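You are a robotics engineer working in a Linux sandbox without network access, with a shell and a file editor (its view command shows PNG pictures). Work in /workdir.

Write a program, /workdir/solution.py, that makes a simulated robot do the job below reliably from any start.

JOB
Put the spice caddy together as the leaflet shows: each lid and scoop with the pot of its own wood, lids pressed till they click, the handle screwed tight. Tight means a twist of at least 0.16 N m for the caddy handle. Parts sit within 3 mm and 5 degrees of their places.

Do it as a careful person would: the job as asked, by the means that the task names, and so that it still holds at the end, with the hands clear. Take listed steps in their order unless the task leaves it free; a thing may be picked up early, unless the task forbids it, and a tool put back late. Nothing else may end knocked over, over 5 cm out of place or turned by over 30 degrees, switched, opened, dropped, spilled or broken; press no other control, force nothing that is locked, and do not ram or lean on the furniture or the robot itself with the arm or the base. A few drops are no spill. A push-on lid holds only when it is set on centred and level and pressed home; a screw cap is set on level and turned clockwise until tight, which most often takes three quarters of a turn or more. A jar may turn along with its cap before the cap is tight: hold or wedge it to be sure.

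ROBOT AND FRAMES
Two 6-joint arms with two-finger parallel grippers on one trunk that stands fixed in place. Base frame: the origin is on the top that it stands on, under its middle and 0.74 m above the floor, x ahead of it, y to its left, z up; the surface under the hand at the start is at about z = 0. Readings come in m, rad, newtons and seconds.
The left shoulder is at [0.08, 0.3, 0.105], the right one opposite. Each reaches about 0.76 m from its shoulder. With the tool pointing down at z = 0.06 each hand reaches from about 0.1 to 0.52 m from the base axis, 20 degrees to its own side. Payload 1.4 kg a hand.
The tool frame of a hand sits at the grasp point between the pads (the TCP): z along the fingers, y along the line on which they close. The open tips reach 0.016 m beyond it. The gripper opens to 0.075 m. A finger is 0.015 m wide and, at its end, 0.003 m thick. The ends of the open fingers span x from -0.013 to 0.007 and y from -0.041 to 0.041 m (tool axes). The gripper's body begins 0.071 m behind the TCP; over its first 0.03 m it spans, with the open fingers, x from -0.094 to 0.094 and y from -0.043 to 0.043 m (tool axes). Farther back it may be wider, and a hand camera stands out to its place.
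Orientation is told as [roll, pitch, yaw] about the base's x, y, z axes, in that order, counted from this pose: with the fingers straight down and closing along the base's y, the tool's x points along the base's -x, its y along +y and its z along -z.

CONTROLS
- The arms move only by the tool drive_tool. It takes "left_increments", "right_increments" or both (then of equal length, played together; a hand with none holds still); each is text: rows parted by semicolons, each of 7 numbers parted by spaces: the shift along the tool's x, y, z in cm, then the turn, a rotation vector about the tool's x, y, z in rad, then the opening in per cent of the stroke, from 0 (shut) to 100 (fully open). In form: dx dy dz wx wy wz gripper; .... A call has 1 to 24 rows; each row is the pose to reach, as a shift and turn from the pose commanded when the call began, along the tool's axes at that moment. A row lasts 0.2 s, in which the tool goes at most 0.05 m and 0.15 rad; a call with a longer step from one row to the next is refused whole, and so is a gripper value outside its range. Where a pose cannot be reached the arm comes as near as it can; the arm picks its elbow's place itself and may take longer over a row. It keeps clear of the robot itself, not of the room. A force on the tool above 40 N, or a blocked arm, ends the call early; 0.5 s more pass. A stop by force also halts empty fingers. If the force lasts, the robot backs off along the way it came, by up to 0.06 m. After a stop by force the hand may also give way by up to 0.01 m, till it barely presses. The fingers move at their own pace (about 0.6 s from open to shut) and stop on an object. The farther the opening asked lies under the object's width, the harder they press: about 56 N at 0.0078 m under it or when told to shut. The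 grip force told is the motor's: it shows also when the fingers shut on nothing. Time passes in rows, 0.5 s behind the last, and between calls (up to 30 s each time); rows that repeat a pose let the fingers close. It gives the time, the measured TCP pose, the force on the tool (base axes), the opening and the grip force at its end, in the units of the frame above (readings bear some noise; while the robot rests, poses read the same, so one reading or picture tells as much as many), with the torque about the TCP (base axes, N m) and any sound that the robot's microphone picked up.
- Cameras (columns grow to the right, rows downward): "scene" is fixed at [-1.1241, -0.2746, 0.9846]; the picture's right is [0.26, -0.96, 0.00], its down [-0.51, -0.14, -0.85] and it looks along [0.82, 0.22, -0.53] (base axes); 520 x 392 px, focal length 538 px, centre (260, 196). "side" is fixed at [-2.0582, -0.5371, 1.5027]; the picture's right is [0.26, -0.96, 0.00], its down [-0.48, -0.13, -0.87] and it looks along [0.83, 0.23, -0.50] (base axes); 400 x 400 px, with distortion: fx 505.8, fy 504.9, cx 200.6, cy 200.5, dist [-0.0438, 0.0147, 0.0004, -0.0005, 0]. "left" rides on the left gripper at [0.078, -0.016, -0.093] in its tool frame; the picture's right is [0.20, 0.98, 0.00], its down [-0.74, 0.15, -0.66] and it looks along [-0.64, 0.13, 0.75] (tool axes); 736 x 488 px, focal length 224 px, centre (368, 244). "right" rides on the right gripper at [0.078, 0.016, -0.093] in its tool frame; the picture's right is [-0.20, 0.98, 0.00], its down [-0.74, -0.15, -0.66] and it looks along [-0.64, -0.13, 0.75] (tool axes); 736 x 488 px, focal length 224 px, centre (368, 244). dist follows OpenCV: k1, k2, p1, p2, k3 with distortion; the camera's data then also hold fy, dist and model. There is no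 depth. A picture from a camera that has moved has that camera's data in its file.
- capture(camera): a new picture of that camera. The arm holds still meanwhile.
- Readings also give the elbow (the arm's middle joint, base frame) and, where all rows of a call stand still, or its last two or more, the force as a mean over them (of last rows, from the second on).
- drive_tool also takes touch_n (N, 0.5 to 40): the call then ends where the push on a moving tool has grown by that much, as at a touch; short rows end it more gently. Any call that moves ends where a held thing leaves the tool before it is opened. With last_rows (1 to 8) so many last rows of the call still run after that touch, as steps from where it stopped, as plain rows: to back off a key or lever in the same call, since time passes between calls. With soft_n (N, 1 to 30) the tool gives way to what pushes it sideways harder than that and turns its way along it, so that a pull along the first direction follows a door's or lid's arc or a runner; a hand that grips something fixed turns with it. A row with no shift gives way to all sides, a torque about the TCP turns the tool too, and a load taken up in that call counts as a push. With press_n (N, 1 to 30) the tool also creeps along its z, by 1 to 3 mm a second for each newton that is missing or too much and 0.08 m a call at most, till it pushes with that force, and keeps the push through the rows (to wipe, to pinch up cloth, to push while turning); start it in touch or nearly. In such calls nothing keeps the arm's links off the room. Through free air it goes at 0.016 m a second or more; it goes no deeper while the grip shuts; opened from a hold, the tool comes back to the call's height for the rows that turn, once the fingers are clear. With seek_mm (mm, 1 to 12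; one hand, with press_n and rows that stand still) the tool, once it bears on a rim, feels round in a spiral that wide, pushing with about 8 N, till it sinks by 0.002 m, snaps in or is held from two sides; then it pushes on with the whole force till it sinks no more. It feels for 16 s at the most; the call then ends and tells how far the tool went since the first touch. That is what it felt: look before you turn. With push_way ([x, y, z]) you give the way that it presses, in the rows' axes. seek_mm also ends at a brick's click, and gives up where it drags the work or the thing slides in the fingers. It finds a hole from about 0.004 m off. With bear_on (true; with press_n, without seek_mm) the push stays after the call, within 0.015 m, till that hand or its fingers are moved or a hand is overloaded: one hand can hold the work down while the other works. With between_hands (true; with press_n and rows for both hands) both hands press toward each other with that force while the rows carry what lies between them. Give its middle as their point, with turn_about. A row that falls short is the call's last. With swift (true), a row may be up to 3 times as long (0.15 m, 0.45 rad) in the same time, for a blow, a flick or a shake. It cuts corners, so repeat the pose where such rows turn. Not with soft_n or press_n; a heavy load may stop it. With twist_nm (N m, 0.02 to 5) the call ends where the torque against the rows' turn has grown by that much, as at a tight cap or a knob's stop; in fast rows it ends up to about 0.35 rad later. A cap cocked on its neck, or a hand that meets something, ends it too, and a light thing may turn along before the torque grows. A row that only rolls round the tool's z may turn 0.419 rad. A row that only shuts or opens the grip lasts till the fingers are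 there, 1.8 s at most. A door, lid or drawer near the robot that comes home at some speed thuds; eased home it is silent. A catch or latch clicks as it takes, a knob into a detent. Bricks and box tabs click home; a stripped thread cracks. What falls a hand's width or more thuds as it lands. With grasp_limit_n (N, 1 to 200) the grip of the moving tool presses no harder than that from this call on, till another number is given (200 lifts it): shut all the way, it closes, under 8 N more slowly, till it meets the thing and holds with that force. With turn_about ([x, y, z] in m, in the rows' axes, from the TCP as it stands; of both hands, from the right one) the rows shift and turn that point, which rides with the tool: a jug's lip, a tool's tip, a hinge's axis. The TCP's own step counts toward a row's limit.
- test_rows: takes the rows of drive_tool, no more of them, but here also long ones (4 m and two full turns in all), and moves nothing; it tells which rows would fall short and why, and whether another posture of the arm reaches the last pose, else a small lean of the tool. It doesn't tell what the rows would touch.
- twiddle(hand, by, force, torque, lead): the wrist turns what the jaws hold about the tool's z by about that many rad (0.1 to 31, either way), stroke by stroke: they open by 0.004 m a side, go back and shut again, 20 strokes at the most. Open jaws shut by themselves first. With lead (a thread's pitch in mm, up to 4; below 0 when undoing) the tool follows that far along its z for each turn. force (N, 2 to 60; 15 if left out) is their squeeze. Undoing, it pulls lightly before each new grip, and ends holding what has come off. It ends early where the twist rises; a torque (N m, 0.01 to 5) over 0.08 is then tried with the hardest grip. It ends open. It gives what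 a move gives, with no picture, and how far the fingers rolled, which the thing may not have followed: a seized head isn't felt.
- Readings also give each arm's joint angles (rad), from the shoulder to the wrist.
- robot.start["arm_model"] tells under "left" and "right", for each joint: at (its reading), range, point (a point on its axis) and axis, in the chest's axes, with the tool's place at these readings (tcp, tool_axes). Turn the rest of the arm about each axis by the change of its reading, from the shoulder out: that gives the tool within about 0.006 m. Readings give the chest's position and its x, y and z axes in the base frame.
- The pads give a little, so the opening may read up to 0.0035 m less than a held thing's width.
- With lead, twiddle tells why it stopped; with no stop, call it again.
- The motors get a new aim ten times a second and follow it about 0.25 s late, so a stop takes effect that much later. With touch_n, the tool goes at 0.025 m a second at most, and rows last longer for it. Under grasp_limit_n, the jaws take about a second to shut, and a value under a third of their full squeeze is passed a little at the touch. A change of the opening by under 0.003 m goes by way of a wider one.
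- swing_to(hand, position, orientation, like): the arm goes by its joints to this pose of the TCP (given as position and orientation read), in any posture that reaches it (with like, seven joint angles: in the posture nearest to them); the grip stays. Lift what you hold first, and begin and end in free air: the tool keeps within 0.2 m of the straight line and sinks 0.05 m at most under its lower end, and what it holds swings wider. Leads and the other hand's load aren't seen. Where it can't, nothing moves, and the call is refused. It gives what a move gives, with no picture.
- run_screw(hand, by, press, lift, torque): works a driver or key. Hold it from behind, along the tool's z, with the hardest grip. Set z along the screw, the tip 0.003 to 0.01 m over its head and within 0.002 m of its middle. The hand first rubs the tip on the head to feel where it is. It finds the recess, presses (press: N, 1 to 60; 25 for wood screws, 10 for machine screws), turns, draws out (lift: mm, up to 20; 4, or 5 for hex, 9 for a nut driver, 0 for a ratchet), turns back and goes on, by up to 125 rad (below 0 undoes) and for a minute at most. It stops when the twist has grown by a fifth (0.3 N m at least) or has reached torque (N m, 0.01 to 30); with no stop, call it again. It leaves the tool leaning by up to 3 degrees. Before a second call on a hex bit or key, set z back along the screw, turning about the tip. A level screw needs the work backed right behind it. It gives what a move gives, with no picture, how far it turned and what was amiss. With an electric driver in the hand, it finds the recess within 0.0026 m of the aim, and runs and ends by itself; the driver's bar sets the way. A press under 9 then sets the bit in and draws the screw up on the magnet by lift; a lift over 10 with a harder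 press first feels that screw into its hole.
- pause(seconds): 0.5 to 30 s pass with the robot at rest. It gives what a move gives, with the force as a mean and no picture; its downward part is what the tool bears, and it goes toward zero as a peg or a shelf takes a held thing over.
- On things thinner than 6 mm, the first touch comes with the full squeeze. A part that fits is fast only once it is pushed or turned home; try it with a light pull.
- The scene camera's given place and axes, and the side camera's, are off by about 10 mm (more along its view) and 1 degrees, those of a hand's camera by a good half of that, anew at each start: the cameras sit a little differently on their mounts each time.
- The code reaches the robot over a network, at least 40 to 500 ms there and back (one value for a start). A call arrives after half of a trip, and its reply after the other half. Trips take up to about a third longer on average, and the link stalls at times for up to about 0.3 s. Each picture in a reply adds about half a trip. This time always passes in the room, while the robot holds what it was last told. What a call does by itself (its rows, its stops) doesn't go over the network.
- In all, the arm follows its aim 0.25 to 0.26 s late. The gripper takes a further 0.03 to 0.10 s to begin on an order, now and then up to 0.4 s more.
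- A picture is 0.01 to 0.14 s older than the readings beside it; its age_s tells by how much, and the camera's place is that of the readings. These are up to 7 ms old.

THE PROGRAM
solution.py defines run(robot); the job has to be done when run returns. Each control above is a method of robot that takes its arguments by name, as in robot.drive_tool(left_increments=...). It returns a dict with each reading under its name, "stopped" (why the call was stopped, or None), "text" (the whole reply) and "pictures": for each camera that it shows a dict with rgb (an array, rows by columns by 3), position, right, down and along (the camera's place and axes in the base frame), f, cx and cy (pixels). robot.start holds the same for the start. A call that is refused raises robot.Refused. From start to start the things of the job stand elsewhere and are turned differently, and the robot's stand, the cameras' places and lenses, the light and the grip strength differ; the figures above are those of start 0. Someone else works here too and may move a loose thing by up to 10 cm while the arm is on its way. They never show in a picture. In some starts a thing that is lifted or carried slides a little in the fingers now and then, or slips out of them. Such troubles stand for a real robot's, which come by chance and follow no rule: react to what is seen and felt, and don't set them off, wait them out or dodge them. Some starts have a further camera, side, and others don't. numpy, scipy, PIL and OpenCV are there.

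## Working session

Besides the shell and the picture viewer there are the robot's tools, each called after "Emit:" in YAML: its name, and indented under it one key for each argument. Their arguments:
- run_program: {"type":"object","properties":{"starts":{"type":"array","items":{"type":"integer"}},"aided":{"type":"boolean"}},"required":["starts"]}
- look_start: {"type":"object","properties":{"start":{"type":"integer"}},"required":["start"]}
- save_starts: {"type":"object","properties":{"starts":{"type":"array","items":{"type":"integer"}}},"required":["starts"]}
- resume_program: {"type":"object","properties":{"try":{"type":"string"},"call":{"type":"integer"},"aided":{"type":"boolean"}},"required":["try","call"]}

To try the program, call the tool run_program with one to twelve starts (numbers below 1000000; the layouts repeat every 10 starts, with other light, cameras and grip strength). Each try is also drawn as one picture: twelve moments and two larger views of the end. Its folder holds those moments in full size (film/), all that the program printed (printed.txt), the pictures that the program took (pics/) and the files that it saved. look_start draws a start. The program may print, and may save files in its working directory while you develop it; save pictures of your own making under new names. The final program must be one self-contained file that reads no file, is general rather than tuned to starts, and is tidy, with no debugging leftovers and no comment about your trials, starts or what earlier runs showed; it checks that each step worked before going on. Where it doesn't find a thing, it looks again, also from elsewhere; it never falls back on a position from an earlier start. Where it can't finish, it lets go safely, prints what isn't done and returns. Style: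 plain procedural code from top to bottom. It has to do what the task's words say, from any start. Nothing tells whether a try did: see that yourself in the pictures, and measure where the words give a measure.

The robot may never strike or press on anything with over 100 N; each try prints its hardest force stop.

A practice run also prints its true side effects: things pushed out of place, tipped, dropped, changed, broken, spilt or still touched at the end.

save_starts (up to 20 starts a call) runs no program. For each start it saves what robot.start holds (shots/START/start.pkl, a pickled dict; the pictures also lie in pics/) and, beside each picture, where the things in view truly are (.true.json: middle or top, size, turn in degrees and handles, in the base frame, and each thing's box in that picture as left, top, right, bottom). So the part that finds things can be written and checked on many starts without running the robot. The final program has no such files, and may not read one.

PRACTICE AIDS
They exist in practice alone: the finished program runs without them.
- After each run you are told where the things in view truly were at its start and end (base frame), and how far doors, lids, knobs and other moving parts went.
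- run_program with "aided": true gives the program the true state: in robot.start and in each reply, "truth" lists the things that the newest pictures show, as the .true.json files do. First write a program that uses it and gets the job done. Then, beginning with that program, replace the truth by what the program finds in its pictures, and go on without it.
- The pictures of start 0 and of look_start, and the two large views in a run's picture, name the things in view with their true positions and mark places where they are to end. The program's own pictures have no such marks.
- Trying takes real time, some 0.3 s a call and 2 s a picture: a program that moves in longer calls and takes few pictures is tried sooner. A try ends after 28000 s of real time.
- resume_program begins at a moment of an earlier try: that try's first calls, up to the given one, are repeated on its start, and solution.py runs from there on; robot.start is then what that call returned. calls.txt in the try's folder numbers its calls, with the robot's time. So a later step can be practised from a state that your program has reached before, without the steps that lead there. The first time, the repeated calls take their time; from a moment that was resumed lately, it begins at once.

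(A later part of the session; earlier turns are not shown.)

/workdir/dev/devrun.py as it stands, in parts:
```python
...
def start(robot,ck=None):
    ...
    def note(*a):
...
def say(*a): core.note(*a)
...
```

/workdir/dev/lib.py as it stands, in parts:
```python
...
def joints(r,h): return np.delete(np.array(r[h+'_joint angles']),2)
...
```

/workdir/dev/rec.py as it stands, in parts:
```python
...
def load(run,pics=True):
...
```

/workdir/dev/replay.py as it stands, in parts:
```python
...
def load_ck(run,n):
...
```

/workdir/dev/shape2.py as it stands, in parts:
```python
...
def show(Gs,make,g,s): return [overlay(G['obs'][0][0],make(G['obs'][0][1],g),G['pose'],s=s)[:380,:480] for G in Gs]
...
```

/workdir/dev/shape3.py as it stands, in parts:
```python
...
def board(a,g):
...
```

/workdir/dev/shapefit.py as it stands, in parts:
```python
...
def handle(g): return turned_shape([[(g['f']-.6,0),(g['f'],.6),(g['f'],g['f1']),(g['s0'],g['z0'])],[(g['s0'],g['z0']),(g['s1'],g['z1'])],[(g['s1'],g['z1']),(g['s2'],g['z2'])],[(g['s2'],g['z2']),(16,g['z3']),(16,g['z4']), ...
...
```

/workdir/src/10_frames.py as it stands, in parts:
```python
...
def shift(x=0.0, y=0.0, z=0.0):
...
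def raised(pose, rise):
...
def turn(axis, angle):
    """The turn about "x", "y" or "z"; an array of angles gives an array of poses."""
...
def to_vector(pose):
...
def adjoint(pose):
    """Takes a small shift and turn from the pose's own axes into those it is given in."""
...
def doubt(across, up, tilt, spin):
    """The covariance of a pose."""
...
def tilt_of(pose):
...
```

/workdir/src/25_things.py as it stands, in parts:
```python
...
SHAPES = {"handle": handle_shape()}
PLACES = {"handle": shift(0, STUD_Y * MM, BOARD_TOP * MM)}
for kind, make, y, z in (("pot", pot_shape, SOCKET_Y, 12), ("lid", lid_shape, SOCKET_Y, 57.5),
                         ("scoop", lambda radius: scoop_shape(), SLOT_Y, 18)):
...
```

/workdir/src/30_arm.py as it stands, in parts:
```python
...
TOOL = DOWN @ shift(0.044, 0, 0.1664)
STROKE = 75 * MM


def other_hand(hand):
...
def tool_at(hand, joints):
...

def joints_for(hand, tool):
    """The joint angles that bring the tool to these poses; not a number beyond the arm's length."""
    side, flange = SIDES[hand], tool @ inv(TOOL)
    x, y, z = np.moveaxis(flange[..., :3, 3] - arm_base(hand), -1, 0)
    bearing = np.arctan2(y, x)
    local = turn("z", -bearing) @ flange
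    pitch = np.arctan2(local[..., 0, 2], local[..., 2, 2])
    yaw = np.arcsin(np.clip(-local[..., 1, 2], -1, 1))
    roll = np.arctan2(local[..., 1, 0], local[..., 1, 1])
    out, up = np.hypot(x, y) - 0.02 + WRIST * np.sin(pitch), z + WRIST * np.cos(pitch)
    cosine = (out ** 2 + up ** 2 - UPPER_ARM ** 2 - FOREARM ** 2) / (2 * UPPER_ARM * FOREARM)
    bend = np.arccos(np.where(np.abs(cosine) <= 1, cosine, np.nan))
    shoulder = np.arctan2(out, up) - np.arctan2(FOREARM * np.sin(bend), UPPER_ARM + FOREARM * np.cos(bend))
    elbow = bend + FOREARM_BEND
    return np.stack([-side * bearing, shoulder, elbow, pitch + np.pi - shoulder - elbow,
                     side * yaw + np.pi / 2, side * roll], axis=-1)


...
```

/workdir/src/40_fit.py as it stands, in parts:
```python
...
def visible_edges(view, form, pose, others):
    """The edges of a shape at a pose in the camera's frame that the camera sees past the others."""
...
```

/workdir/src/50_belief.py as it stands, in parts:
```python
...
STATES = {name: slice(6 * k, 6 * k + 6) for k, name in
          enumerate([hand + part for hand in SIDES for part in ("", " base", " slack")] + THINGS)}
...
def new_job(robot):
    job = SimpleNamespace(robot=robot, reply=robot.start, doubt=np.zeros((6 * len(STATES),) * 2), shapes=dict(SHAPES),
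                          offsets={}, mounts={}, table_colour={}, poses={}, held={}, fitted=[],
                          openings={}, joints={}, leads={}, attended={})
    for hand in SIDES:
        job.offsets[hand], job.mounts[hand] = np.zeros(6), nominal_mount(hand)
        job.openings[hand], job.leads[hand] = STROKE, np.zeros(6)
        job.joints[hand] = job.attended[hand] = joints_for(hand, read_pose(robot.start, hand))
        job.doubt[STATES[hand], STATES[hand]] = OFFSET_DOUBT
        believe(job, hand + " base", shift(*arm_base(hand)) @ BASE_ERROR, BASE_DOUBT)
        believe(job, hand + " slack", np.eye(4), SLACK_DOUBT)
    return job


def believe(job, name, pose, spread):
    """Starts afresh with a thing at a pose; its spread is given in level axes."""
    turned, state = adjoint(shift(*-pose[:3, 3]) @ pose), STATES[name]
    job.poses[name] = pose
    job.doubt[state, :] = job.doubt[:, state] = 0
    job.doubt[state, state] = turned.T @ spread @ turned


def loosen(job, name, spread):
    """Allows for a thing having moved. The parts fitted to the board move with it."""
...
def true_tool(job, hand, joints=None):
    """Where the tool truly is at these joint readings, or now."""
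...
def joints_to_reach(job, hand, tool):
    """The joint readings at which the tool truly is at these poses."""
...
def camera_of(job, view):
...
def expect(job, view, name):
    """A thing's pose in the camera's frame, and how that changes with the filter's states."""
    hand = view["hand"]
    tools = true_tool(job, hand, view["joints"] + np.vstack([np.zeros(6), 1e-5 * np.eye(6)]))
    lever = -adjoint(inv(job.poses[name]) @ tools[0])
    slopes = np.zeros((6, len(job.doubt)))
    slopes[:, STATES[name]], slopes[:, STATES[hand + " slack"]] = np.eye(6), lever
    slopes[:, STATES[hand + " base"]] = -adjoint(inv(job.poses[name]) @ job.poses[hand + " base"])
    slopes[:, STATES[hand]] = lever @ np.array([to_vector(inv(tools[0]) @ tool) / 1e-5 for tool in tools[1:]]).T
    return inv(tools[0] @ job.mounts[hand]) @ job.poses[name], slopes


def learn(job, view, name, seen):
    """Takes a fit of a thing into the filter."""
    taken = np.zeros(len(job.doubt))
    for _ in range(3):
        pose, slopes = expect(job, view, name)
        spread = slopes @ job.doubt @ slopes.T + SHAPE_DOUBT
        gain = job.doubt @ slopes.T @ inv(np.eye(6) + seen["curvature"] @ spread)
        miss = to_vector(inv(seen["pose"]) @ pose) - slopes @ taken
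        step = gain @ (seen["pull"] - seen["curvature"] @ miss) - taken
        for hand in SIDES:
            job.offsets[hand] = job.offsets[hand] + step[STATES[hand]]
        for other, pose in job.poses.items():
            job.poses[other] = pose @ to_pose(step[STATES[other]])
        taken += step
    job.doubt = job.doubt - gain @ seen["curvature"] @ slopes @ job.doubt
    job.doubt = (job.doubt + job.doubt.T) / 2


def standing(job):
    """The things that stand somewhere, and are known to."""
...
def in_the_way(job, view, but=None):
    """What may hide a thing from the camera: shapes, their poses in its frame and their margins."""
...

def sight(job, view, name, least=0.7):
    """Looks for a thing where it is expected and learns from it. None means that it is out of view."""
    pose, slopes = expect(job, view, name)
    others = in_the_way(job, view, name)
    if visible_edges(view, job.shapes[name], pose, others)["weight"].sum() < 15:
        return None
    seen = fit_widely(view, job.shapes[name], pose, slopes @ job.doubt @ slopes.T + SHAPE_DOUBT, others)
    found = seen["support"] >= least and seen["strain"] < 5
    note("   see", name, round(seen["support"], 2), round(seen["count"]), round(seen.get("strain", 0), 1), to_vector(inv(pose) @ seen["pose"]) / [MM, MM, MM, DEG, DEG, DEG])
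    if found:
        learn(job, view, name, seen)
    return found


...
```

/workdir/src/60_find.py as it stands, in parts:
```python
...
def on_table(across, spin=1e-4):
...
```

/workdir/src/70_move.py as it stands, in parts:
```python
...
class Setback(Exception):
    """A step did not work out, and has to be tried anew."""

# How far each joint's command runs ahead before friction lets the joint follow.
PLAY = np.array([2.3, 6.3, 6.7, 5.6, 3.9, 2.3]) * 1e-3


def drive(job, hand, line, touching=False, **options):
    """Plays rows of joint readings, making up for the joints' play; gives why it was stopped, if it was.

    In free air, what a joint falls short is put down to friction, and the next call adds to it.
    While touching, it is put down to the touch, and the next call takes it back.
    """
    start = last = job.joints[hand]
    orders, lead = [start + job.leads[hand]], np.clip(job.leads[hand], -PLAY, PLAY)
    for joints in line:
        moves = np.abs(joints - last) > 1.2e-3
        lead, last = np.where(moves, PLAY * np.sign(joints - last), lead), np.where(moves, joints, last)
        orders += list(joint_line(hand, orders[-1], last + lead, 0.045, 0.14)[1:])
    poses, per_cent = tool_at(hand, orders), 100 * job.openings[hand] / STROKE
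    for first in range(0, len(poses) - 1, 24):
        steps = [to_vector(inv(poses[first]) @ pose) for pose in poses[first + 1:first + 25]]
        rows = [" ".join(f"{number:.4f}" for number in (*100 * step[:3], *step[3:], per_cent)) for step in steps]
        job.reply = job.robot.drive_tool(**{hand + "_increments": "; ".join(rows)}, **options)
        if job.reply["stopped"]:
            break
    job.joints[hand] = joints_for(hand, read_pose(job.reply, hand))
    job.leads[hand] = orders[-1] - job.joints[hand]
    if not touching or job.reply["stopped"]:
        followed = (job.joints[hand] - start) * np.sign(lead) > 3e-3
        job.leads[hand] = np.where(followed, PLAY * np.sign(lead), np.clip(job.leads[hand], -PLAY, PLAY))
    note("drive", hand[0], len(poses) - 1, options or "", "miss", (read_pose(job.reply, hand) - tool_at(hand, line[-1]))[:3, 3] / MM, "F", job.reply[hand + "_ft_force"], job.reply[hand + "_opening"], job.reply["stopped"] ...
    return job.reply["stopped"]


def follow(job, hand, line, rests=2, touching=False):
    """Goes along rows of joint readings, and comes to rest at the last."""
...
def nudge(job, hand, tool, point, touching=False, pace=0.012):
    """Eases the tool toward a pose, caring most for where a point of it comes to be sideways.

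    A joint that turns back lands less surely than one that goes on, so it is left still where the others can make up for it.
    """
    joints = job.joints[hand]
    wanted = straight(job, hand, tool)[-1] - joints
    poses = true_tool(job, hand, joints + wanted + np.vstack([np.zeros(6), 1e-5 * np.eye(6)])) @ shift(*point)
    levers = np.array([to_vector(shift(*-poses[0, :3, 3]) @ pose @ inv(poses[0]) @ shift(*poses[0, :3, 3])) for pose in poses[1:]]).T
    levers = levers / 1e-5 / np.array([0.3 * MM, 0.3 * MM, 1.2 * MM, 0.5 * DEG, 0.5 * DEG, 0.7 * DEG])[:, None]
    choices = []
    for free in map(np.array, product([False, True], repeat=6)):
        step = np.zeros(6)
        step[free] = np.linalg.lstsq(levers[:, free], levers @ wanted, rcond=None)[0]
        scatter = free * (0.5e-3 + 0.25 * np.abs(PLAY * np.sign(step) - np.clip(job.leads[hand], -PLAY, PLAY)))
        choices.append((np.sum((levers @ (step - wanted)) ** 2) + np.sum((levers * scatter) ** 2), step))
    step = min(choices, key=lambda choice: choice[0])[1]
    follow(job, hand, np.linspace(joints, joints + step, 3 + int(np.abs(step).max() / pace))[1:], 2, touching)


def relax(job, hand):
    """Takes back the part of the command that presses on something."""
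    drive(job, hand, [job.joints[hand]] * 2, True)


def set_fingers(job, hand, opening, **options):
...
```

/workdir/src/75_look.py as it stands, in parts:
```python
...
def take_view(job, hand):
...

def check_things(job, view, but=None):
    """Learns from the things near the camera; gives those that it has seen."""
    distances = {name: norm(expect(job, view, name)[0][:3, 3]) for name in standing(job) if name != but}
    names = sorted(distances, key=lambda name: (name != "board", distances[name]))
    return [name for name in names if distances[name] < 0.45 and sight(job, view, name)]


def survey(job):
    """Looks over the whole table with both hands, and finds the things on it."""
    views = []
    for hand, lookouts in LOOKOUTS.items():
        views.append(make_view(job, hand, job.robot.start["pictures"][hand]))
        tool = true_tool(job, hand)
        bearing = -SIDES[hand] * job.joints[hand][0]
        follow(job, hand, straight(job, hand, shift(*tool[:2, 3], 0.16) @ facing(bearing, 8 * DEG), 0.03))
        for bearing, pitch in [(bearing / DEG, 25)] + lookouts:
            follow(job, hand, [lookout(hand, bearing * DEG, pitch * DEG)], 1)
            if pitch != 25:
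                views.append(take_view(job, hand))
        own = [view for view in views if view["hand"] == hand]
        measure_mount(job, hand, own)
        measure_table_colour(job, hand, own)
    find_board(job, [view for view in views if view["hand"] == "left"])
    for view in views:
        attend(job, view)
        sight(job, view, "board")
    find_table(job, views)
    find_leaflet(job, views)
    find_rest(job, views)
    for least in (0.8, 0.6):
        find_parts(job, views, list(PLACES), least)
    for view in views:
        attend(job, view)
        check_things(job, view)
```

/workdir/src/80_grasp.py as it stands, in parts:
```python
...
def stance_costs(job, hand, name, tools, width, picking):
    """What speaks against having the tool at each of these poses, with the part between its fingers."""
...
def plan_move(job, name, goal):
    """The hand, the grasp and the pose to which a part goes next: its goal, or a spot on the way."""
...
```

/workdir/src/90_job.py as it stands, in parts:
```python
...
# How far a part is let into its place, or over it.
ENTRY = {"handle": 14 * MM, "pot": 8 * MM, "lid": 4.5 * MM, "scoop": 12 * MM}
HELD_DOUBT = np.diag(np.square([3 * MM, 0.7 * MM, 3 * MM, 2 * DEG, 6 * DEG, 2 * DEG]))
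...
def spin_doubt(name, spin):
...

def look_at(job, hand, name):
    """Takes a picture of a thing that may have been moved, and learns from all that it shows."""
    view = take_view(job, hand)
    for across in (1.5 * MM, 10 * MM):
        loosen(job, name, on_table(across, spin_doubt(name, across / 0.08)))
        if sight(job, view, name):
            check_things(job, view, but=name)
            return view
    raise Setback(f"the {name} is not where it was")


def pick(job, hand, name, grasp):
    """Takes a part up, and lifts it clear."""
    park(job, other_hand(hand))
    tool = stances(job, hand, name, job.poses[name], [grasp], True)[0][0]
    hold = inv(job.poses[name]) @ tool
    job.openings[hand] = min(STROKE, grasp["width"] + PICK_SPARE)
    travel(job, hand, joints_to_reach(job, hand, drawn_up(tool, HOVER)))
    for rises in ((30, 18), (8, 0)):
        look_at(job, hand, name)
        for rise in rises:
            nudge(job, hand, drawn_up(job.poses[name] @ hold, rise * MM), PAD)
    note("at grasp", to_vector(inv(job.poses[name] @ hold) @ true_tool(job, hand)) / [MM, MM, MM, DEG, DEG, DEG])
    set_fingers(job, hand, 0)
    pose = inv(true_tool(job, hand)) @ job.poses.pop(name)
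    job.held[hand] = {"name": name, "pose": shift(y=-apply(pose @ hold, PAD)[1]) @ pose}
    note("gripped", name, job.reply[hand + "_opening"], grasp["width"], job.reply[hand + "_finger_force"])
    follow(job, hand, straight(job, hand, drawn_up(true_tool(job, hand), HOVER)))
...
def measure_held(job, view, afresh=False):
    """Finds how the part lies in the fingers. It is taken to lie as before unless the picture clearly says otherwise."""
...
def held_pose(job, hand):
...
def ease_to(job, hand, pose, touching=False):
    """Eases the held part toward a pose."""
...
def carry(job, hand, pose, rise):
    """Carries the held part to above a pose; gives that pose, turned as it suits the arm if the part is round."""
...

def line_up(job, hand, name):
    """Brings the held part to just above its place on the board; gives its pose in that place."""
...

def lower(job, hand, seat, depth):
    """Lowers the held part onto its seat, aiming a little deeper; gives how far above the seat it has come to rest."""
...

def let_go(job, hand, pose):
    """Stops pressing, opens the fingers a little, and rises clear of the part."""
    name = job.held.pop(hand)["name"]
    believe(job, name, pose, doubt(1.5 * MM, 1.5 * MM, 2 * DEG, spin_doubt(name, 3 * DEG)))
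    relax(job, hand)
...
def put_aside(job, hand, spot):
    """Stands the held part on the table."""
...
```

Emit:
resume_program:
  try: "013_start31"
  call: 117
  aided: true

```text
start 31: the program ran to its end; ended at 256 s after 26 calls; force stops 0; side effects: none; picture: runs/014_start31/film.png
truly, at the start (base frame, m): caddy board middle [0.357, 0.199, 0.017], turned -91.0 degrees; ash spice pot middle [0.333, 0.426, 0.025], turned 156.0 degrees; ash spice scoop middle [0.17, -0.025, 0.007], turned -119.0 degrees; cherry spice pot middle [0.16, 0.487, 0.025], turned -161.0 degrees; cherry spice scoop middle [0.285, -0.256, 0.007], turned 140.0 degrees; walnut spice pot middle [0.215, 0.631, 0.025], turned 115.0 degrees; walnut spice scoop middle [0.223, 0.132, 0.007], turned 122.0 degrees; ash pot lid middle [0.564, -0.063, 0.016], turned -101.0 degrees; cherry pot lid middle [0.384, 0.013, 0.016], turned 116.0 degrees; walnut pot lid middle [0.488, -0.27, 0.016], turned -142.0 degrees; caddy handle middle [0.385, 0.544, 0.056], turned -165.0 degrees; leaflet middle [0.571, 0.304, 0.133], turned -92.0 degrees; oiled scoop middle [0.341, -0.543, 0.024], turned 0.0 degrees; scoop rest middle [0.266, -0.08, 0.007], turned -90.0 degrees; oiled scoop middle [0.341, -0.634, 0.024], turned 0.0 degrees; oiled scoop rest middle [0.336, -0.635, 0.007], turned -90.0 degrees
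truly, at the end (base frame, m): caddy board middle [0.37, 0.201, 0.017], turned -94.0 degrees; ash spice pot middle [0.422, 0.277, 0.036], turned 121.0 degrees; ash spice scoop middle [0.17, -0.025, 0.007], turned -119.0 degrees; cherry spice pot middle [0.416, 0.197, 0.036], turned 91.0 degrees; cherry spice scoop middle [0.285, -0.256, 0.007], turned 140.0 degrees; walnut spice pot middle [0.41, 0.117, 0.036], turned 21.0 degrees; walnut spice scoop middle [0.223, 0.132, 0.007], turned 122.0 degrees; ash pot lid middle [0.422, 0.277, 0.071], turned -74.0 degrees; cherry pot lid middle [0.384, 0.013, 0.016], turned 116.0 degrees; walnut pot lid middle [0.488, -0.27, 0.016], turned -142.0 degrees; caddy handle middle [0.385, 0.544, 0.056], turned -165.0 degrees; leaflet middle [0.571, 0.304, 0.133], turned -92.0 degrees; oiled spoon middle [0.158, -0.531, 0.02], turned 0.0 degrees; oiled scoop middle [0.341, -0.543, 0.024], turned 0.0 degrees; oiled spoon middle [0.158, -0.6, 0.02], turned 0.0 degrees; oiled spoon rest middle [0.162, -0.635, 0.007], turned -90.0 degrees
time_s: 250.5
left_position: [0.4182, 0.2758, 0.0894]
left_orientation: [-0.019, -0.827, 0.033]
left_ft_force: [-7.2, 0.6, 12.6]
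left_mean force: [-7.02, 0.42, 13.69]
left_torque: [0.02, 0.21, -0.05]
left_opening: 0.0167
left_finger_force: 54.6
left_joint angles: [0.091, -0.178, 0.0, 2.313, 0.182, 1.642, 0.084]
left_elbow: [0.0331, 0.3025, 0.3627]
right_position: [0.2283, -0.3628, 0.197]
right_orientation: [-0.005, -0.182, -0.351]
right_ft_force: [0.1, -0.5, 0.8]
right_mean force: [0.01, -0.12, 0.12]
right_torque: [-0.02, 0.02, -0.02]
right_opening: 0.0751
right_finger_force: 0.1
right_joint angles: [-0.353, -0.3, 0.0, 1.772, 1.489, 1.576, 0.0]
right_elbow: [0.0066, -0.2797, 0.3545]
left joints allow a turn about the tool's z of: [2.269, -1.92]
chest position: [-0.0, -0.0002, 0.1051]
chest axes: [[1.0, 0.0, 0.0002], [0.0, 1.0, 0.0001], [-0.0002, -0.0001, 1.0]]
```

```bash
cd /workdir; grep -v "drive\|  see" runs/014_start31/notes.txt | cut -c1-190; tail -12 runs/014_start31/notes.txt | cut -c1-150
```

```text
119    held tight 0.83 56 [ 0.1 -0.   0.1  0.1  0.1 -0. ]
119    held wide 0.68 47 [-0.3  0.1  0.8  1.1  3.4  0. ]
122 lowered [ 0.5 -1.   0.6 -0.4 -0.1 -0.3]
122 0 mean [1.04, 0.69, 2.53] 
123 [([0.405, 0.278, 0.073], -72.0, 3), ([0.406, 0.278, 0.036], 124.0, 0), ([0.357, 0.199, 0.017], -91.0, 0)]
124 lowered [ 0.6 -1.2 -0.2 -0.4 -0.2 -0.3]
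124 3 mean [-1.31, 0.56, 3.97] 
125 [([0.405, 0.278, 0.073], -72.0, 3), ([0.406, 0.278, 0.036], 124.0, 0), ([0.357, 0.199, 0.017], -91.0, 0)]
126 lowered [ 1.1 -1.3 -0.6 -0.5 -0.5 -0.3]
126 6 mean [-0.76, 0.3, 6.85] 
127 [([0.406, 0.278, 0.073], -72.0, 3), ([0.406, 0.278, 0.036], 124.0, 0), ([0.357, 0.199, 0.017], -91.0, 0)]
128 lowered [ 1.5 -1.3 -1.  -0.5 -0.7 -0.2]
128 10 mean [-1.93, -0.15, 8.13] , 1.0]]
129 [([0.406, 0.278, 0.072], -72.0, 3), ([0.406, 0.278, 0.036], 124.0, 0), ([0.357, 0.199, 0.017], -91.0, 0)]
130 lowered [ 2.6 -1.8 -1.7 -1.  -1.7 -0.2]
130 15 mean [-4.04, 0.24, 11.31] , 1.0]]
131 [([0.407, 0.278, 0.072], -73.0, 2), ([0.406, 0.278, 0.036], 123.0, 0), ([0.357, 0.199, 0.017], -91.0, 0)]
132 lowered [ 4.8 -2.8 -2.8 -1.4 -2.3 -0.1]
132 20 mean [-5.44, 0.25, 11.8] , 1.0]]|heard: snap
133 [([0.408, 0.278, 0.071], -73.0, 1), ([0.408, 0.278, 0.036], 123.0, 1), ([0.358, 0.199, 0.017], -91.0, 0)]
134 lowered [ 8.  -5.1 -3.3 -1.9 -3.3 -0.1]
134 25 mean [-6.35, 0.72, 12.75] , 1.0]]
135 [([0.412, 0.278, 0.071], -74.0, 1), ([0.411, 0.278, 0.036], 122.0, 1), ([0.361, 0.2, 0.017], -92.0, 0)]
136 lowered [14.  -9.  -3.8 -2.7 -4.7 -0.1]
136 30 mean [-5.99, 1.11, 11.78] , 1.0]]
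137 [([0.418, 0.277, 0.071], -74.0, 0), ([0.418, 0.277, 0.036], 122.0, 0), ([0.366, 0.2, 0.017], -93.0, 0)]
138 lowered [ 18.5 -11.5  -4.2  -3.5  -5.7  -0.1]
138 36 mean [-7.02, 0.42, 13.69] , 1.0]]
139 [([0.423, 0.277, 0.071], -74.0, 0), ([0.422, 0.277, 0.036], 121.0, 0), ([0.37, 0.201, 0.017], -94.0, 0)]
143 [([0.422, 0.277, 0.071], -74.0, 0), ([0.422, 0.277, 0.036], 121.0, 0), ([0.37, 0.201, 0.017], -94.0, 0)]
139 [([0.423, 0.277, 0.071], -74.0, 0), ([0.422, 0.277, 0.036], 121.0, 0), ([0.37, 0.201, 0.017], -94.0, 0)]
140 drive l 2  miss [0.5 0.2 1.5] F [-3.6, 0.1, 6.7] 0.0167  
141 drive l 1  miss [-1.   0.4 -2.1] F [-0.7, -0.2, 0.9] 0.0241  
142 drive l 6  miss [-0.1 -0.2 -3.7] F [0.1, -0.4, -1.9] 0.0241  
143    see ash lid 0.61 46 2.4 [ 3.8 -5.   2.6 -0.1 -0.9 -0. ]
143    see ash lid 0.97 50 1.8 [14.6 -9.  -1.   0.7  1.3 -0. ]
143    see board 0.54 18 3.0 [-0.4  5.6  0.6  0.4 -0.1  0.7]
143    see ash pot 0.46 29 1.1 [1.  1.3 0.3 0.2 0.1 0. ]
143    see cherry pot 0.58 65 3.9 [-2.3  4.3  3.4  0.8  0.2  0.3]
143    see walnut pot 0.78 56 3.1 [-0.9  5.8  1.4 -0.2  0.   0.9]
143    see leaflet 0.65 41 1.6 [ 0.4  0.8 -1.2 -0.2 -0.   0.1]
143 [([0.422, 0.277, 0.071], -74.0, 0), ([0.422, 0.277, 0.036], 121.0, 0), ([0.37, 0.201, 0.017], -94.0, 0)]
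```

```bash
cd /workdir/dev; export OMP_NUM_THREADS=1 OPENBLAS_NUM_THREADS=1; cat > t1.py <<'E'
from replay import *
def jac(h,q):
    P=tool_at(h,q+np.vstack([np.zeros(6),1e-6*np.eye(6)])); S=shift(*P[0,:3,3])
    return np.array([to_vector(inv(S)@p@inv(P[0])@S) for p in P[1:]]).T/1e-6
for n in range(123,140,2):
    job=load_ck('014',n); r=job.reply; q=job.joints['left']; W=np.r_[r['left_mean force'],r['left_torque']]
    print(n,(job.leads['left']*1000).round(1),(-jac('left',q).T@W).round(2))
L=load('014',False); print([ (k,v) for x in L for k,v in x[2].items() if 'hear' in k or 'sound' in k])
L=load('010',False)
E
python t1.py
```

```text
123 [ 5.4  6.1  5.2  0.8 12.1  4.1] [ 0.21  0.7   1.07  0.39 -0.1   0.07]
125 [ 4.2  9.9 12.5 -7.4 11.8  4.1] [ 0.16  1.11  0.94  0.05 -0.05 -0.01]
127 [  3.7  14.4  16.7 -11.1   9.    4.5] [ 0.07  1.99  2.11  0.48 -0.03 -0.01]
129 [  3.   21.1  24.6 -22.3   6.1   4.2] [-0.08  2.36  2.26  0.39  0.   -0.02]
131 [  0.   34.7  21.1 -15.6   0.9   4.2] [ 0.01  3.35  2.86  0.37 -0.06 -0.  ]
133 [ -1.8  40.9  25.4 -12.3  -5.2   3.9] [-0.04  3.49  2.67  0.17 -0.01 -0.01]
135 [-3.2 47.8 29.6 -3.9 -6.5  3.5] [ 0.03  3.87  2.85  0.22 -0.09  0.11]
137 [-3.1 48.8 30.7 22.9 -7.1  4.3] [ 0.2   3.62  2.61  0.24 -0.13  0.07]
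139 [-2.4 54.3 35.8 45.9 -7.4  5.4] [-0.07  4.33  3.14  0.43 -0.05  0.07]
[('heard', 'snap')]
```

```bash
cd /workdir; python - <<'E'
def sub(f,a,b):
    s=open(f).read(); assert a in s,(f,a); open(f,'w').write(s.replace(a,b))
def cut(f,a,b,new=''):
    s=open(f).read(); i=s.index(a); j=s.index(b,i) if b else len(s); open(f,'w').write(s[:i]+new+s[j:])
sub('src/25_things.py','SOCKET_Y, 57.5)','SOCKET_Y, 55.5)')
f='src/30_arm.py'
sub(f,'def joints_for(','''def levers_of(poses):
    """How a pose shifts and turns with each joint, from that pose and those after a NUDGE of each."""
    origin = shift(*poses[0, :3, 3])
    return np.array([to_vector(inv(origin) @ pose @ inv(poses[0]) @ origin) for pose in poses[1:]]).T / NUDGES.max()


def joints_for(''')
sub(f,'from that pose and those after a NUDGE of each','from the poses that NUDGES of the joints give')
sub(f,'STROKE = 75 * MM\n','STROKE = 75 * MM\nNUDGES = np.vstack([np.zeros(6), 1e-5 * np.eye(6)])\n')
f='src/50_belief.py'
sub(f,'''def believe(job, name, pose, spread):
    """Starts afresh with a thing at a pose; its spread is given in level axes."""''','''def believe(job, name, pose, spread, on=None):
    """Starts afresh with a thing at a pose, perhaps on another thing; its spread is given in level axes."""''')
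sub(f,'''    job.doubt[state, state] = turned.T @ spread @ turned
''','''    if on:
        lever = adjoint(inv(pose) @ job.poses[on])
        job.doubt[state, :] = lever @ job.doubt[STATES[on], :]
        job.doubt[:, state] = job.doubt[:, STATES[on]] @ lever.T
    job.doubt[state, state] += turned.T @ spread @ turned
''')
sub(f,'view["joints"] + np.vstack([np.zeros(6), 1e-5 * np.eye(6)]))','view["joints"] + NUDGES)')
sub(f,'''    slopes[:, STATES[hand]] = lever @ np.array([to_vector(inv(tools[0]) @ tool) / 1e-5 for tool in tools[1:]]).T
''','''    slopes[:, STATES[hand]] = lever @ levers_of(inv(tools[0]) @ tools)
''')
sub(f,'def sight(','''def showing(job, view, name):
    """How much of a thing's edges a picture should show."""
    pose = inv(camera_of(job, view)) @ job.poses[name]
    return visible_edges(view, job.shapes[name], pose, in_the_way(job, view, name))["weight"].sum()


def sight(''')
sub(f,'''    pose, slopes = expect(job, view, name)
    others = in_the_way(job, view, name)
    if visible_edges(view, job.shapes[name], pose, others)["weight"].sum() < 15:
        return None
''','''    if showing(job, view, name) < 20:
        return None
    pose, slopes = expect(job, view, name)
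    others = in_the_way(job, view, name)
''')
sub(f,'leads={}, attended={})','leads={}, attended={}, heard=[])')
f='src/70_move.py'
sub(f,'''    poses = true_tool(job, hand, joints + wanted + np.vstack([np.zeros(6), 1e-5 * np.eye(6)])) @ shift(*point)
    levers = np.array([to_vector(shift(*-poses[0, :3, 3]) @ pose @ inv(poses[0]) @ shift(*poses[0, :3, 3])) for pose in poses[1:]]).T
    levers = levers / 1e-5 / np.array([0.3 * MM, 0.3 * MM, 1.2 * MM, 0.5 * DEG, 0.5 * DEG, 0.7 * DEG])[:, None]
''','''    levers = levers_of(true_tool(job, hand, joints + wanted + NUDGES) @ shift(*point))
    levers /= np.array([0.3 * MM, 0.3 * MM, 1.2 * MM, 0.5 * DEG, 0.5 * DEG, 0.7 * DEG])[:, None]
''')
sub(f,'''2.3]) * 1e-3
''','''2.3]) * 1e-3
STIFFNESS = np.array([80, 80, 80, 10, 10, 10])
''')
sub(f,"# How far each joint's command runs ahead before friction lets the joint follow.","# How far each joint's command runs ahead before friction lets the joint follow, and the torque per radian beyond that.")
sub(f,'def drive(job, hand, line, touching=False, **options):','def drive(job, hand, line, touching=False, play=PLAY, **options):')
sub(f,'np.clip(job.leads[hand], -PLAY, PLAY)\n    for joints in line','np.clip(job.leads[hand], -play, play)\n    for joints in line')
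sub(f,'np.where(moves, PLAY * np.sign(joints - last), lead)','np.where(moves, play * np.sign(joints - last), lead)')
sub(f,'''        if job.reply["stopped"]:
            break''','''        job.heard.append(job.reply.get("heard", ""))
        if job.reply["stopped"]:
            break''')
sub(f,'''    drive(job, hand, [job.joints[hand]] * 2, True)
''','''    drive(job, hand, [job.joints[hand]] * 2, True, 0 * PLAY)


def bearing_down(job, hand, joints, point, force):
    """The joint angles to ask for so that, at these, a point of the tool presses straight down with a force."""
    return joints - force * levers_of(true_tool(job, hand, joints + NUDGES) @ shift(*point))[2] / STIFFNESS
''')
cut('src/75_look.py','def check_things','def survey','''def check_things(job, view, but=None):
    """Learns from the things near the camera, the plainest first; gives those that it has seen."""
    camera = camera_of(job, view)[:3, 3]
    names = [name for name in standing(job) if name != but and norm(job.poses[name][:3, 3] - camera) < 0.45]
    return [name for name in sorted(names, key=lambda name: -showing(job, view, name)) if sight(job, view, name)]


''')
f='src/90_job.py'
cut(f,'def look_at','def pick','''def look_at(job, hand, name):
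    """Takes a picture of a thing that may have been moved, and learns from all that it shows."""
    view = take_view(job, hand)
    plainest = max([name] + (job.fitted if name == "board" else []), key=lambda thing: showing(job, view, thing))
    for across in (1.5 * MM, 10 * MM):
        loosen(job, name, on_table(across, spin_doubt(name, across / 0.12)))
        if sight(job, view, plainest):
            return dict(view, seen=[plainest] + check_things(job, view, plainest))
    raise Setback(f"the {name} is not where it was")


''')
sub(f,'"lid": 4.5 * MM','"lid": 6.5 * MM')
cut(f,'def line_up','def lower','''def place_of(job, name):
    """The pose in which a part belongs: a lid on its pot, anything else on the board."""
    if SHAPES[name]["kind"] != "lid":
        return job.poses["board"] @ PLACES[name]
    pot = name.replace("lid", "pot")
    return shift(*(job.poses[pot] @ inv(PLACES[pot]) @ PLACES[name])[:3, 3])


def line_up(job, hand, name):
    """Brings the held part to just above its place; gives its pose in that place."""
    entry = ENTRY[SHAPES[name]["kind"]]
    spin = inv(place_of(job, name)) @ carry(job, hand, place_of(job, name), entry + 25 * MM)
    for rises in ((18, 12), (7, 3), (10, 6, 3), (10, 6, 3)):
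        measure_held(job, look_at(job, hand, "board"))
        seat = place_of(job, name) @ spin
        for rise in rises:
            ease_to(job, hand, raised(seat, entry + rise * MM))
        miss = to_vector(inv(seat) @ held_pose(job, hand))
        note("line up", miss / [MM, MM, MM, DEG, DEG, DEG])
        if rises[-1] == 3 and norm(miss[:2]) < 1.2 * MM:
            break
    return seat


''')
sub(f,'''def let_go(job, hand, pose):''','''def let_go(job, hand, pose, on=None):''')
sub(f,'spin_doubt(name, 3 * DEG)))','spin_doubt(name, 3 * DEG)), on)')
open('src/95_run.py','w').write('''

# ---------------------------------------------------------------- putting the caddy together

TIGHT = 0.27      # N m beyond the twist that the loose handle takes
THREAD = 1.25 * MM


def press_lid(job, hand, name):
    """Presses the lid straight down, ever harder, until it clicks."""
    point = job.held[hand]["pose"][:3, 3]
    for force in (6, 10, 14, 18, 23, 28):
        follow(job, hand, [bearing_down(job, hand, job.joints[hand], point, force)], 3, True)
        note("press", force, job.reply[hand + "_mean force"], job.heard[-1])
        if "snap" in " ".join(job.heard):
            return
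    raise Setback(f"the {name} did not click")


def stroke_range(job, hand, seat, grip):
    """The angles about the stud between which the arm can carry its grip on the handle."""
    angles = np.arange(-12, 13) * 10 * DEG
    blocked = ~np.isfinite(stance_costs(job, hand, "handle", seat @ turn("z", angles) @ grip, 32 * MM, False))
    return (max([-2.2, *angles[blocked & (angles < 0)]]) + 10 * DEG, min([2.2, *angles[blocked & (angles > 0)]]) - 10 * DEG)


def screw_handle(job, hand, seat):
    """Turns the handle down its stud, stroke by stroke, until it is tight."""
    grip = inv(job.held[hand]["pose"])
    height = (inv(seat) @ held_pose(job, hand))[2, 3]
    last, first = stroke_range(job, hand, seat, grip)
    note("strokes", last / DEG, first / DEG, height / MM)
    angle, turned, tightened, twists, gain = 0.0, 0.0, 0.0, [0.05], 0.0

    def way(start, end):
        angles = np.linspace(start, end, 2 + int(abs(end - start) / 0.12))[1:]
        return joints_to_reach(job, hand, raised(seat, height - THREAD * min(turned / 2 / np.pi, 4)) @ turn("z", angles) @ grip)

    while gain < TIGHT:
        if turned > 7 * 2 * np.pi or tightened > 35 * DEG:
            raise Setback("the handle does not get tight")
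        if angle < last + 2 * DEG:
            relax(job, hand)
            set_fingers(job, hand, 46 * MM)
            follow(job, hand, way(angle, first))
            set_fingers(job, hand, 0)
            angle = first
        step = min(np.clip(TIGHT + 0.05 - gain, 3 * DEG, 20 * DEG), angle - last)
        force = 4 if gain < 0.08 else 10
        follow(job, hand, [bearing_down(job, hand, joints, PAD, force) for joints in way(angle, angle - step)], 0, True)
        angle, turned = angle - step, turned + step
        twists.append(job.reply[hand + "_torque"][2])
        gain = twists[-1] - np.median(twists)
        tightened += step * (gain > 0.15)
        note("turned", round(turned / DEG), twists[-1], (inv(seat) @ held_pose(job, hand))[:3, 3] / MM)


def misplacement(job, name):
    """How far a part is from its place, as a share of what is allowed."""
    miss = inv(place_of(job, name)) @ job.poses[name]
    angle = tilt_of(miss) if SHAPES[name]["round"] else norm(to_vector(miss)[3:])
    note("placed", name, to_vector(miss) / [MM, MM, MM, DEG, DEG, DEG])
    return max(norm(miss[:3, 3]) / (3 * MM), angle / (5 * DEG))


def fit_part(job, hand, name):
    """Puts the held part into its place, makes it fast, and checks it."""
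    kind = SHAPES[name]["kind"]
    seat = line_up(job, hand, name)
    job.heard.clear()
    gap = lower(job, hand, seat, {"handle": -2, "lid": 0}.get(kind, 3) * MM)
    if gap > {"handle": 9, "pot": 4.5, "lid": 5, "scoop": 6}[kind] * MM:
        raise Setback(f"the {name} did not go into its place")
    if kind == "handle":
        screw_handle(job, hand, seat)
    if kind == "lid":
        press_lid(job, hand, name)
    let_go(job, hand, seat, "board")
    job.fitted.append(name)
    if name not in look_at(job, hand, "board")["seen"] or misplacement(job, name) > 1:
        job.fitted.remove(name)
        raise Setback(f"the {name} does not sit in its place")


def advance(job, name):
    """Brings a part into its place, or to where it can be taken there from."""
    goal = place_of(job, name)
    hand, grasp, spot = plan_move(job, name, goal)
    pick(job, hand, name, grasp)
    if spot is goal:
        fit_part(job, hand, name)
    else:
        put_aside(job, hand, spot)
''')
E
cat > solution.py <<'E'
import sys; sys.path.insert(0,'/workdir/dev')
from devrun import *
def run(robot):
    job=start(robot); survey(job)
    for name in PLACES:
        while name not in job.fitted:
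            say('STEP',name); advance(job,name)
E
```

```text
(no output)
```

Emit:
run_program:
  starts: [31]
  aided: true

```text
start 31: the program crashed; ended at 327 s after 177 calls; force stops 0; side effects: none; picture: runs/015_start31/film.png
truly, at the start (base frame, m): caddy board middle [0.357, 0.199, 0.017], turned -91.0 degrees; ash spice pot middle [0.333, 0.426, 0.025], turned 156.0 degrees; ash spice scoop middle [0.17, -0.025, 0.007], turned -119.0 degrees; cherry spice pot middle [0.16, 0.487, 0.025], turned -161.0 degrees; cherry spice scoop middle [0.285, -0.256, 0.007], turned 140.0 degrees; walnut spice pot middle [0.215, 0.631, 0.025], turned 115.0 degrees; walnut spice scoop middle [0.223, 0.132, 0.007], turned 122.0 degrees; ash pot lid middle [0.564, -0.063, 0.016], turned -101.0 degrees; cherry pot lid middle [0.384, 0.013, 0.016], turned 116.0 degrees; walnut pot lid middle [0.488, -0.27, 0.016], turned -142.0 degrees; caddy handle middle [0.385, 0.544, 0.056], turned -165.0 degrees; leaflet middle [0.571, 0.304, 0.133], turned -92.0 degrees; oiled scoop middle [0.341, -0.543, 0.024], turned 0.0 degrees; scoop rest middle [0.266, -0.08, 0.007], turned -90.0 degrees; oiled scoop middle [0.341, -0.634, 0.024], turned 0.0 degrees; oiled scoop rest middle [0.336, -0.635, 0.007], turned -90.0 degrees
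truly, at the end (base frame, m): caddy board middle [0.358, 0.201, 0.017], turned -91.0 degrees; ash spice pot middle [0.238, 0.425, 0.025], turned 161.0 degrees; ash spice scoop middle [0.17, -0.025, 0.007], turned -119.0 degrees; cherry spice pot middle [0.16, 0.487, 0.025], turned -161.0 degrees; cherry spice scoop middle [0.285, -0.256, 0.007], turned 140.0 degrees; walnut spice pot middle [0.215, 0.631, 0.025], turned 115.0 degrees; walnut spice scoop middle [0.223, 0.132, 0.007], turned 122.0 degrees; ash pot lid middle [0.564, -0.063, 0.016], turned -101.0 degrees; cherry pot lid middle [0.384, 0.013, 0.016], turned 116.0 degrees; walnut pot lid middle [0.488, -0.27, 0.016], turned -142.0 degrees; caddy handle middle [0.351, 0.201, 0.076], turned 136.0 degrees; oiled spoon middle [0.158, -0.531, 0.02], turned 0.0 degrees; leaflet middle [0.571, 0.304, 0.133], turned -92.0 degrees; oiled scoop middle [0.341, -0.543, 0.024], turned 0.0 degrees; oiled spoon middle [0.158, -0.6, 0.02], turned 0.0 degrees; oiled spoon rest middle [0.162, -0.635, 0.007], turned -90.0 degrees
Traceback (most recent call last):
  File "solution.py", line 7, in run
    say('STEP',name); advance(job,name)
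                      ~~~~~~~^^^^^^^^^^
  File "/workdir/src/95_run.py", line 89, in advance
    pick(job, hand, name, grasp)
    ~~~~^^^^^^^^^^^^^^^^^^^^^^^^
  File "/workdir/src/90_job.py", line 39, in pick
    look_at(job, hand, name)
    ~~~~~~~^^^^^^^^^^^^^^^^^
  File "/workdir/src/90_job.py", line 28, in look_at
    raise Setback(f"the {name} is not where it was")
core.Setback: the ash pot is not where it was
```

```bash
cd /workdir; grep -v "drive\|  see\|blob\|found" runs/015_start31/notes.txt | cut -c1-130 | awk '!/turned/ || NR%5==0 || $1>160'; tail -4 runs/015_start31/notes.txt | cut -c1-150; cd dev;  python - <<'E'
from rec import load
last=None
for k,(n,kw,r) in enumerate(load('015',False)):
    for t in r.get('truth') or []:
        if t['name']=='ash spice pot' and t['centre']!=last: last=t['centre']; print(k,n,last)
E
```

```text
24 STEP handle
24 plan handle left 4 direct 0.9 0.9 0.4 0.3
24 travel right 2 [-20. -17. 102.  85.  90.   0.]
25 travel left 2 [-37.  30.  60.  79.  90.  -6.]
32 at grasp [ 0.2 -0.2 -0.3 -0.3  0.4  0.4]
33 gripped handle 0.0303 0.032 54.6
35    held tight 1.0 95 [ 0.3 -0.2 -0.  -0.1 -0.2 -0. ]
35    held wide 1.0 95 [ 0.4 -0.4 -0.  -0.3 -0.4 -0.1]
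35 travel left 2 [21.  8. 87. 75. 90. -9.]
37    held tight 0.93 88 [-0.1 -0.1  0.1 -0.1  0.  -0. ]
39 line up [-0.4  0.1 26.6 -0.   0.   0.3]
40    held tight 0.94 90 [ 0.   0.   0.   0.  -0.1 -0. ]
42 line up [ 0.6  0.7 16.3  0.3 -0.2 -0.5]
43 lowered [ 0.8  0.7  4.5  0.2 -0.2 -0.4]
43 strokes -70.0 80.0 4.4683
52 turned 87 0.05 [-0.2 -0.9  6.1]
57 turned 177 0.09 [-0.5 -1.5  5.7]
66 turned 256 0.05 [-0.2 -1.3  4. ]
71 turned 344 0.08 [-1.  -0.7  3.6]
80 turned 423 0.04 [-0.2 -1.7  2.7]
85 turned 517 0.07 [-1.5 -0.2  1.8]
94 turned 593 0.07 [-2.  -2.1  3.2]
99 turned 670 0.06 [-2.6  0.2  2.2]
108 turned 759 0.09 [-0.4 -0.1  1.6]
117 turned 837 0.08 [ 0.  -0.9  1.4]
122 turned 927 0.06 [-1.3 -0.7  1.3]
131 turned 1005 0.11 [-1.  -1.9  1.4]
136 turned 1093 0.07 [-2.5 -0.1  1.1]
145 turned 1174 0.07 [-0.5 -1.5  0.7]
150 turned 1263 0.1 [-1.3 -0.4  0.2]
159 turned 1343 0.09 [-3.  -1.5 -0.4]
161 turned 1379 0.07 [-3.5  0.3 -0.8]
162 turned 1397 0.05 [-3.9  1.1 -0.7]
163 turned 1417 0.04 [-3.4  2.3 -1.3]
164 turned 1420 0.05 [-3.1  2.3 -1.2]
169 turned 1439 0.24 [-0.  -1.7  0.3]
170 turned 1448 0.3 [-0.6 -2.2 -0.6]
171 turned 1453 0.34 [-0.8 -2.  -0.6]
175 placed handle [-0.3  0.2  0.  -0.4 -0.  30. ]
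175 STEP ash pot
175 plan ash pot left 3 direct 0.2 0.2 0.2 0.0
175 travel left 3 [-25.  15.  96.  67.  92.   5.]
175 travel left 3 [-25.  15.  96.  67.  92.   5.]
176 drive l 12  miss [-0.8  1.5  2.8] F [0.4, 0.3, 1.1] 0.075  
177    see ash pot 0.04 6 0.3 [ 0.   0.5  0.1 -0.  -0.  -0. ]
177    see ash pot 0.1 14 1.3 [-11.3   7.2  -0.3  -0.    0.   -0. ]
0 start [0.333, 0.426, 0.025]
176 drive_tool [0.238, 0.425, 0.025]
```

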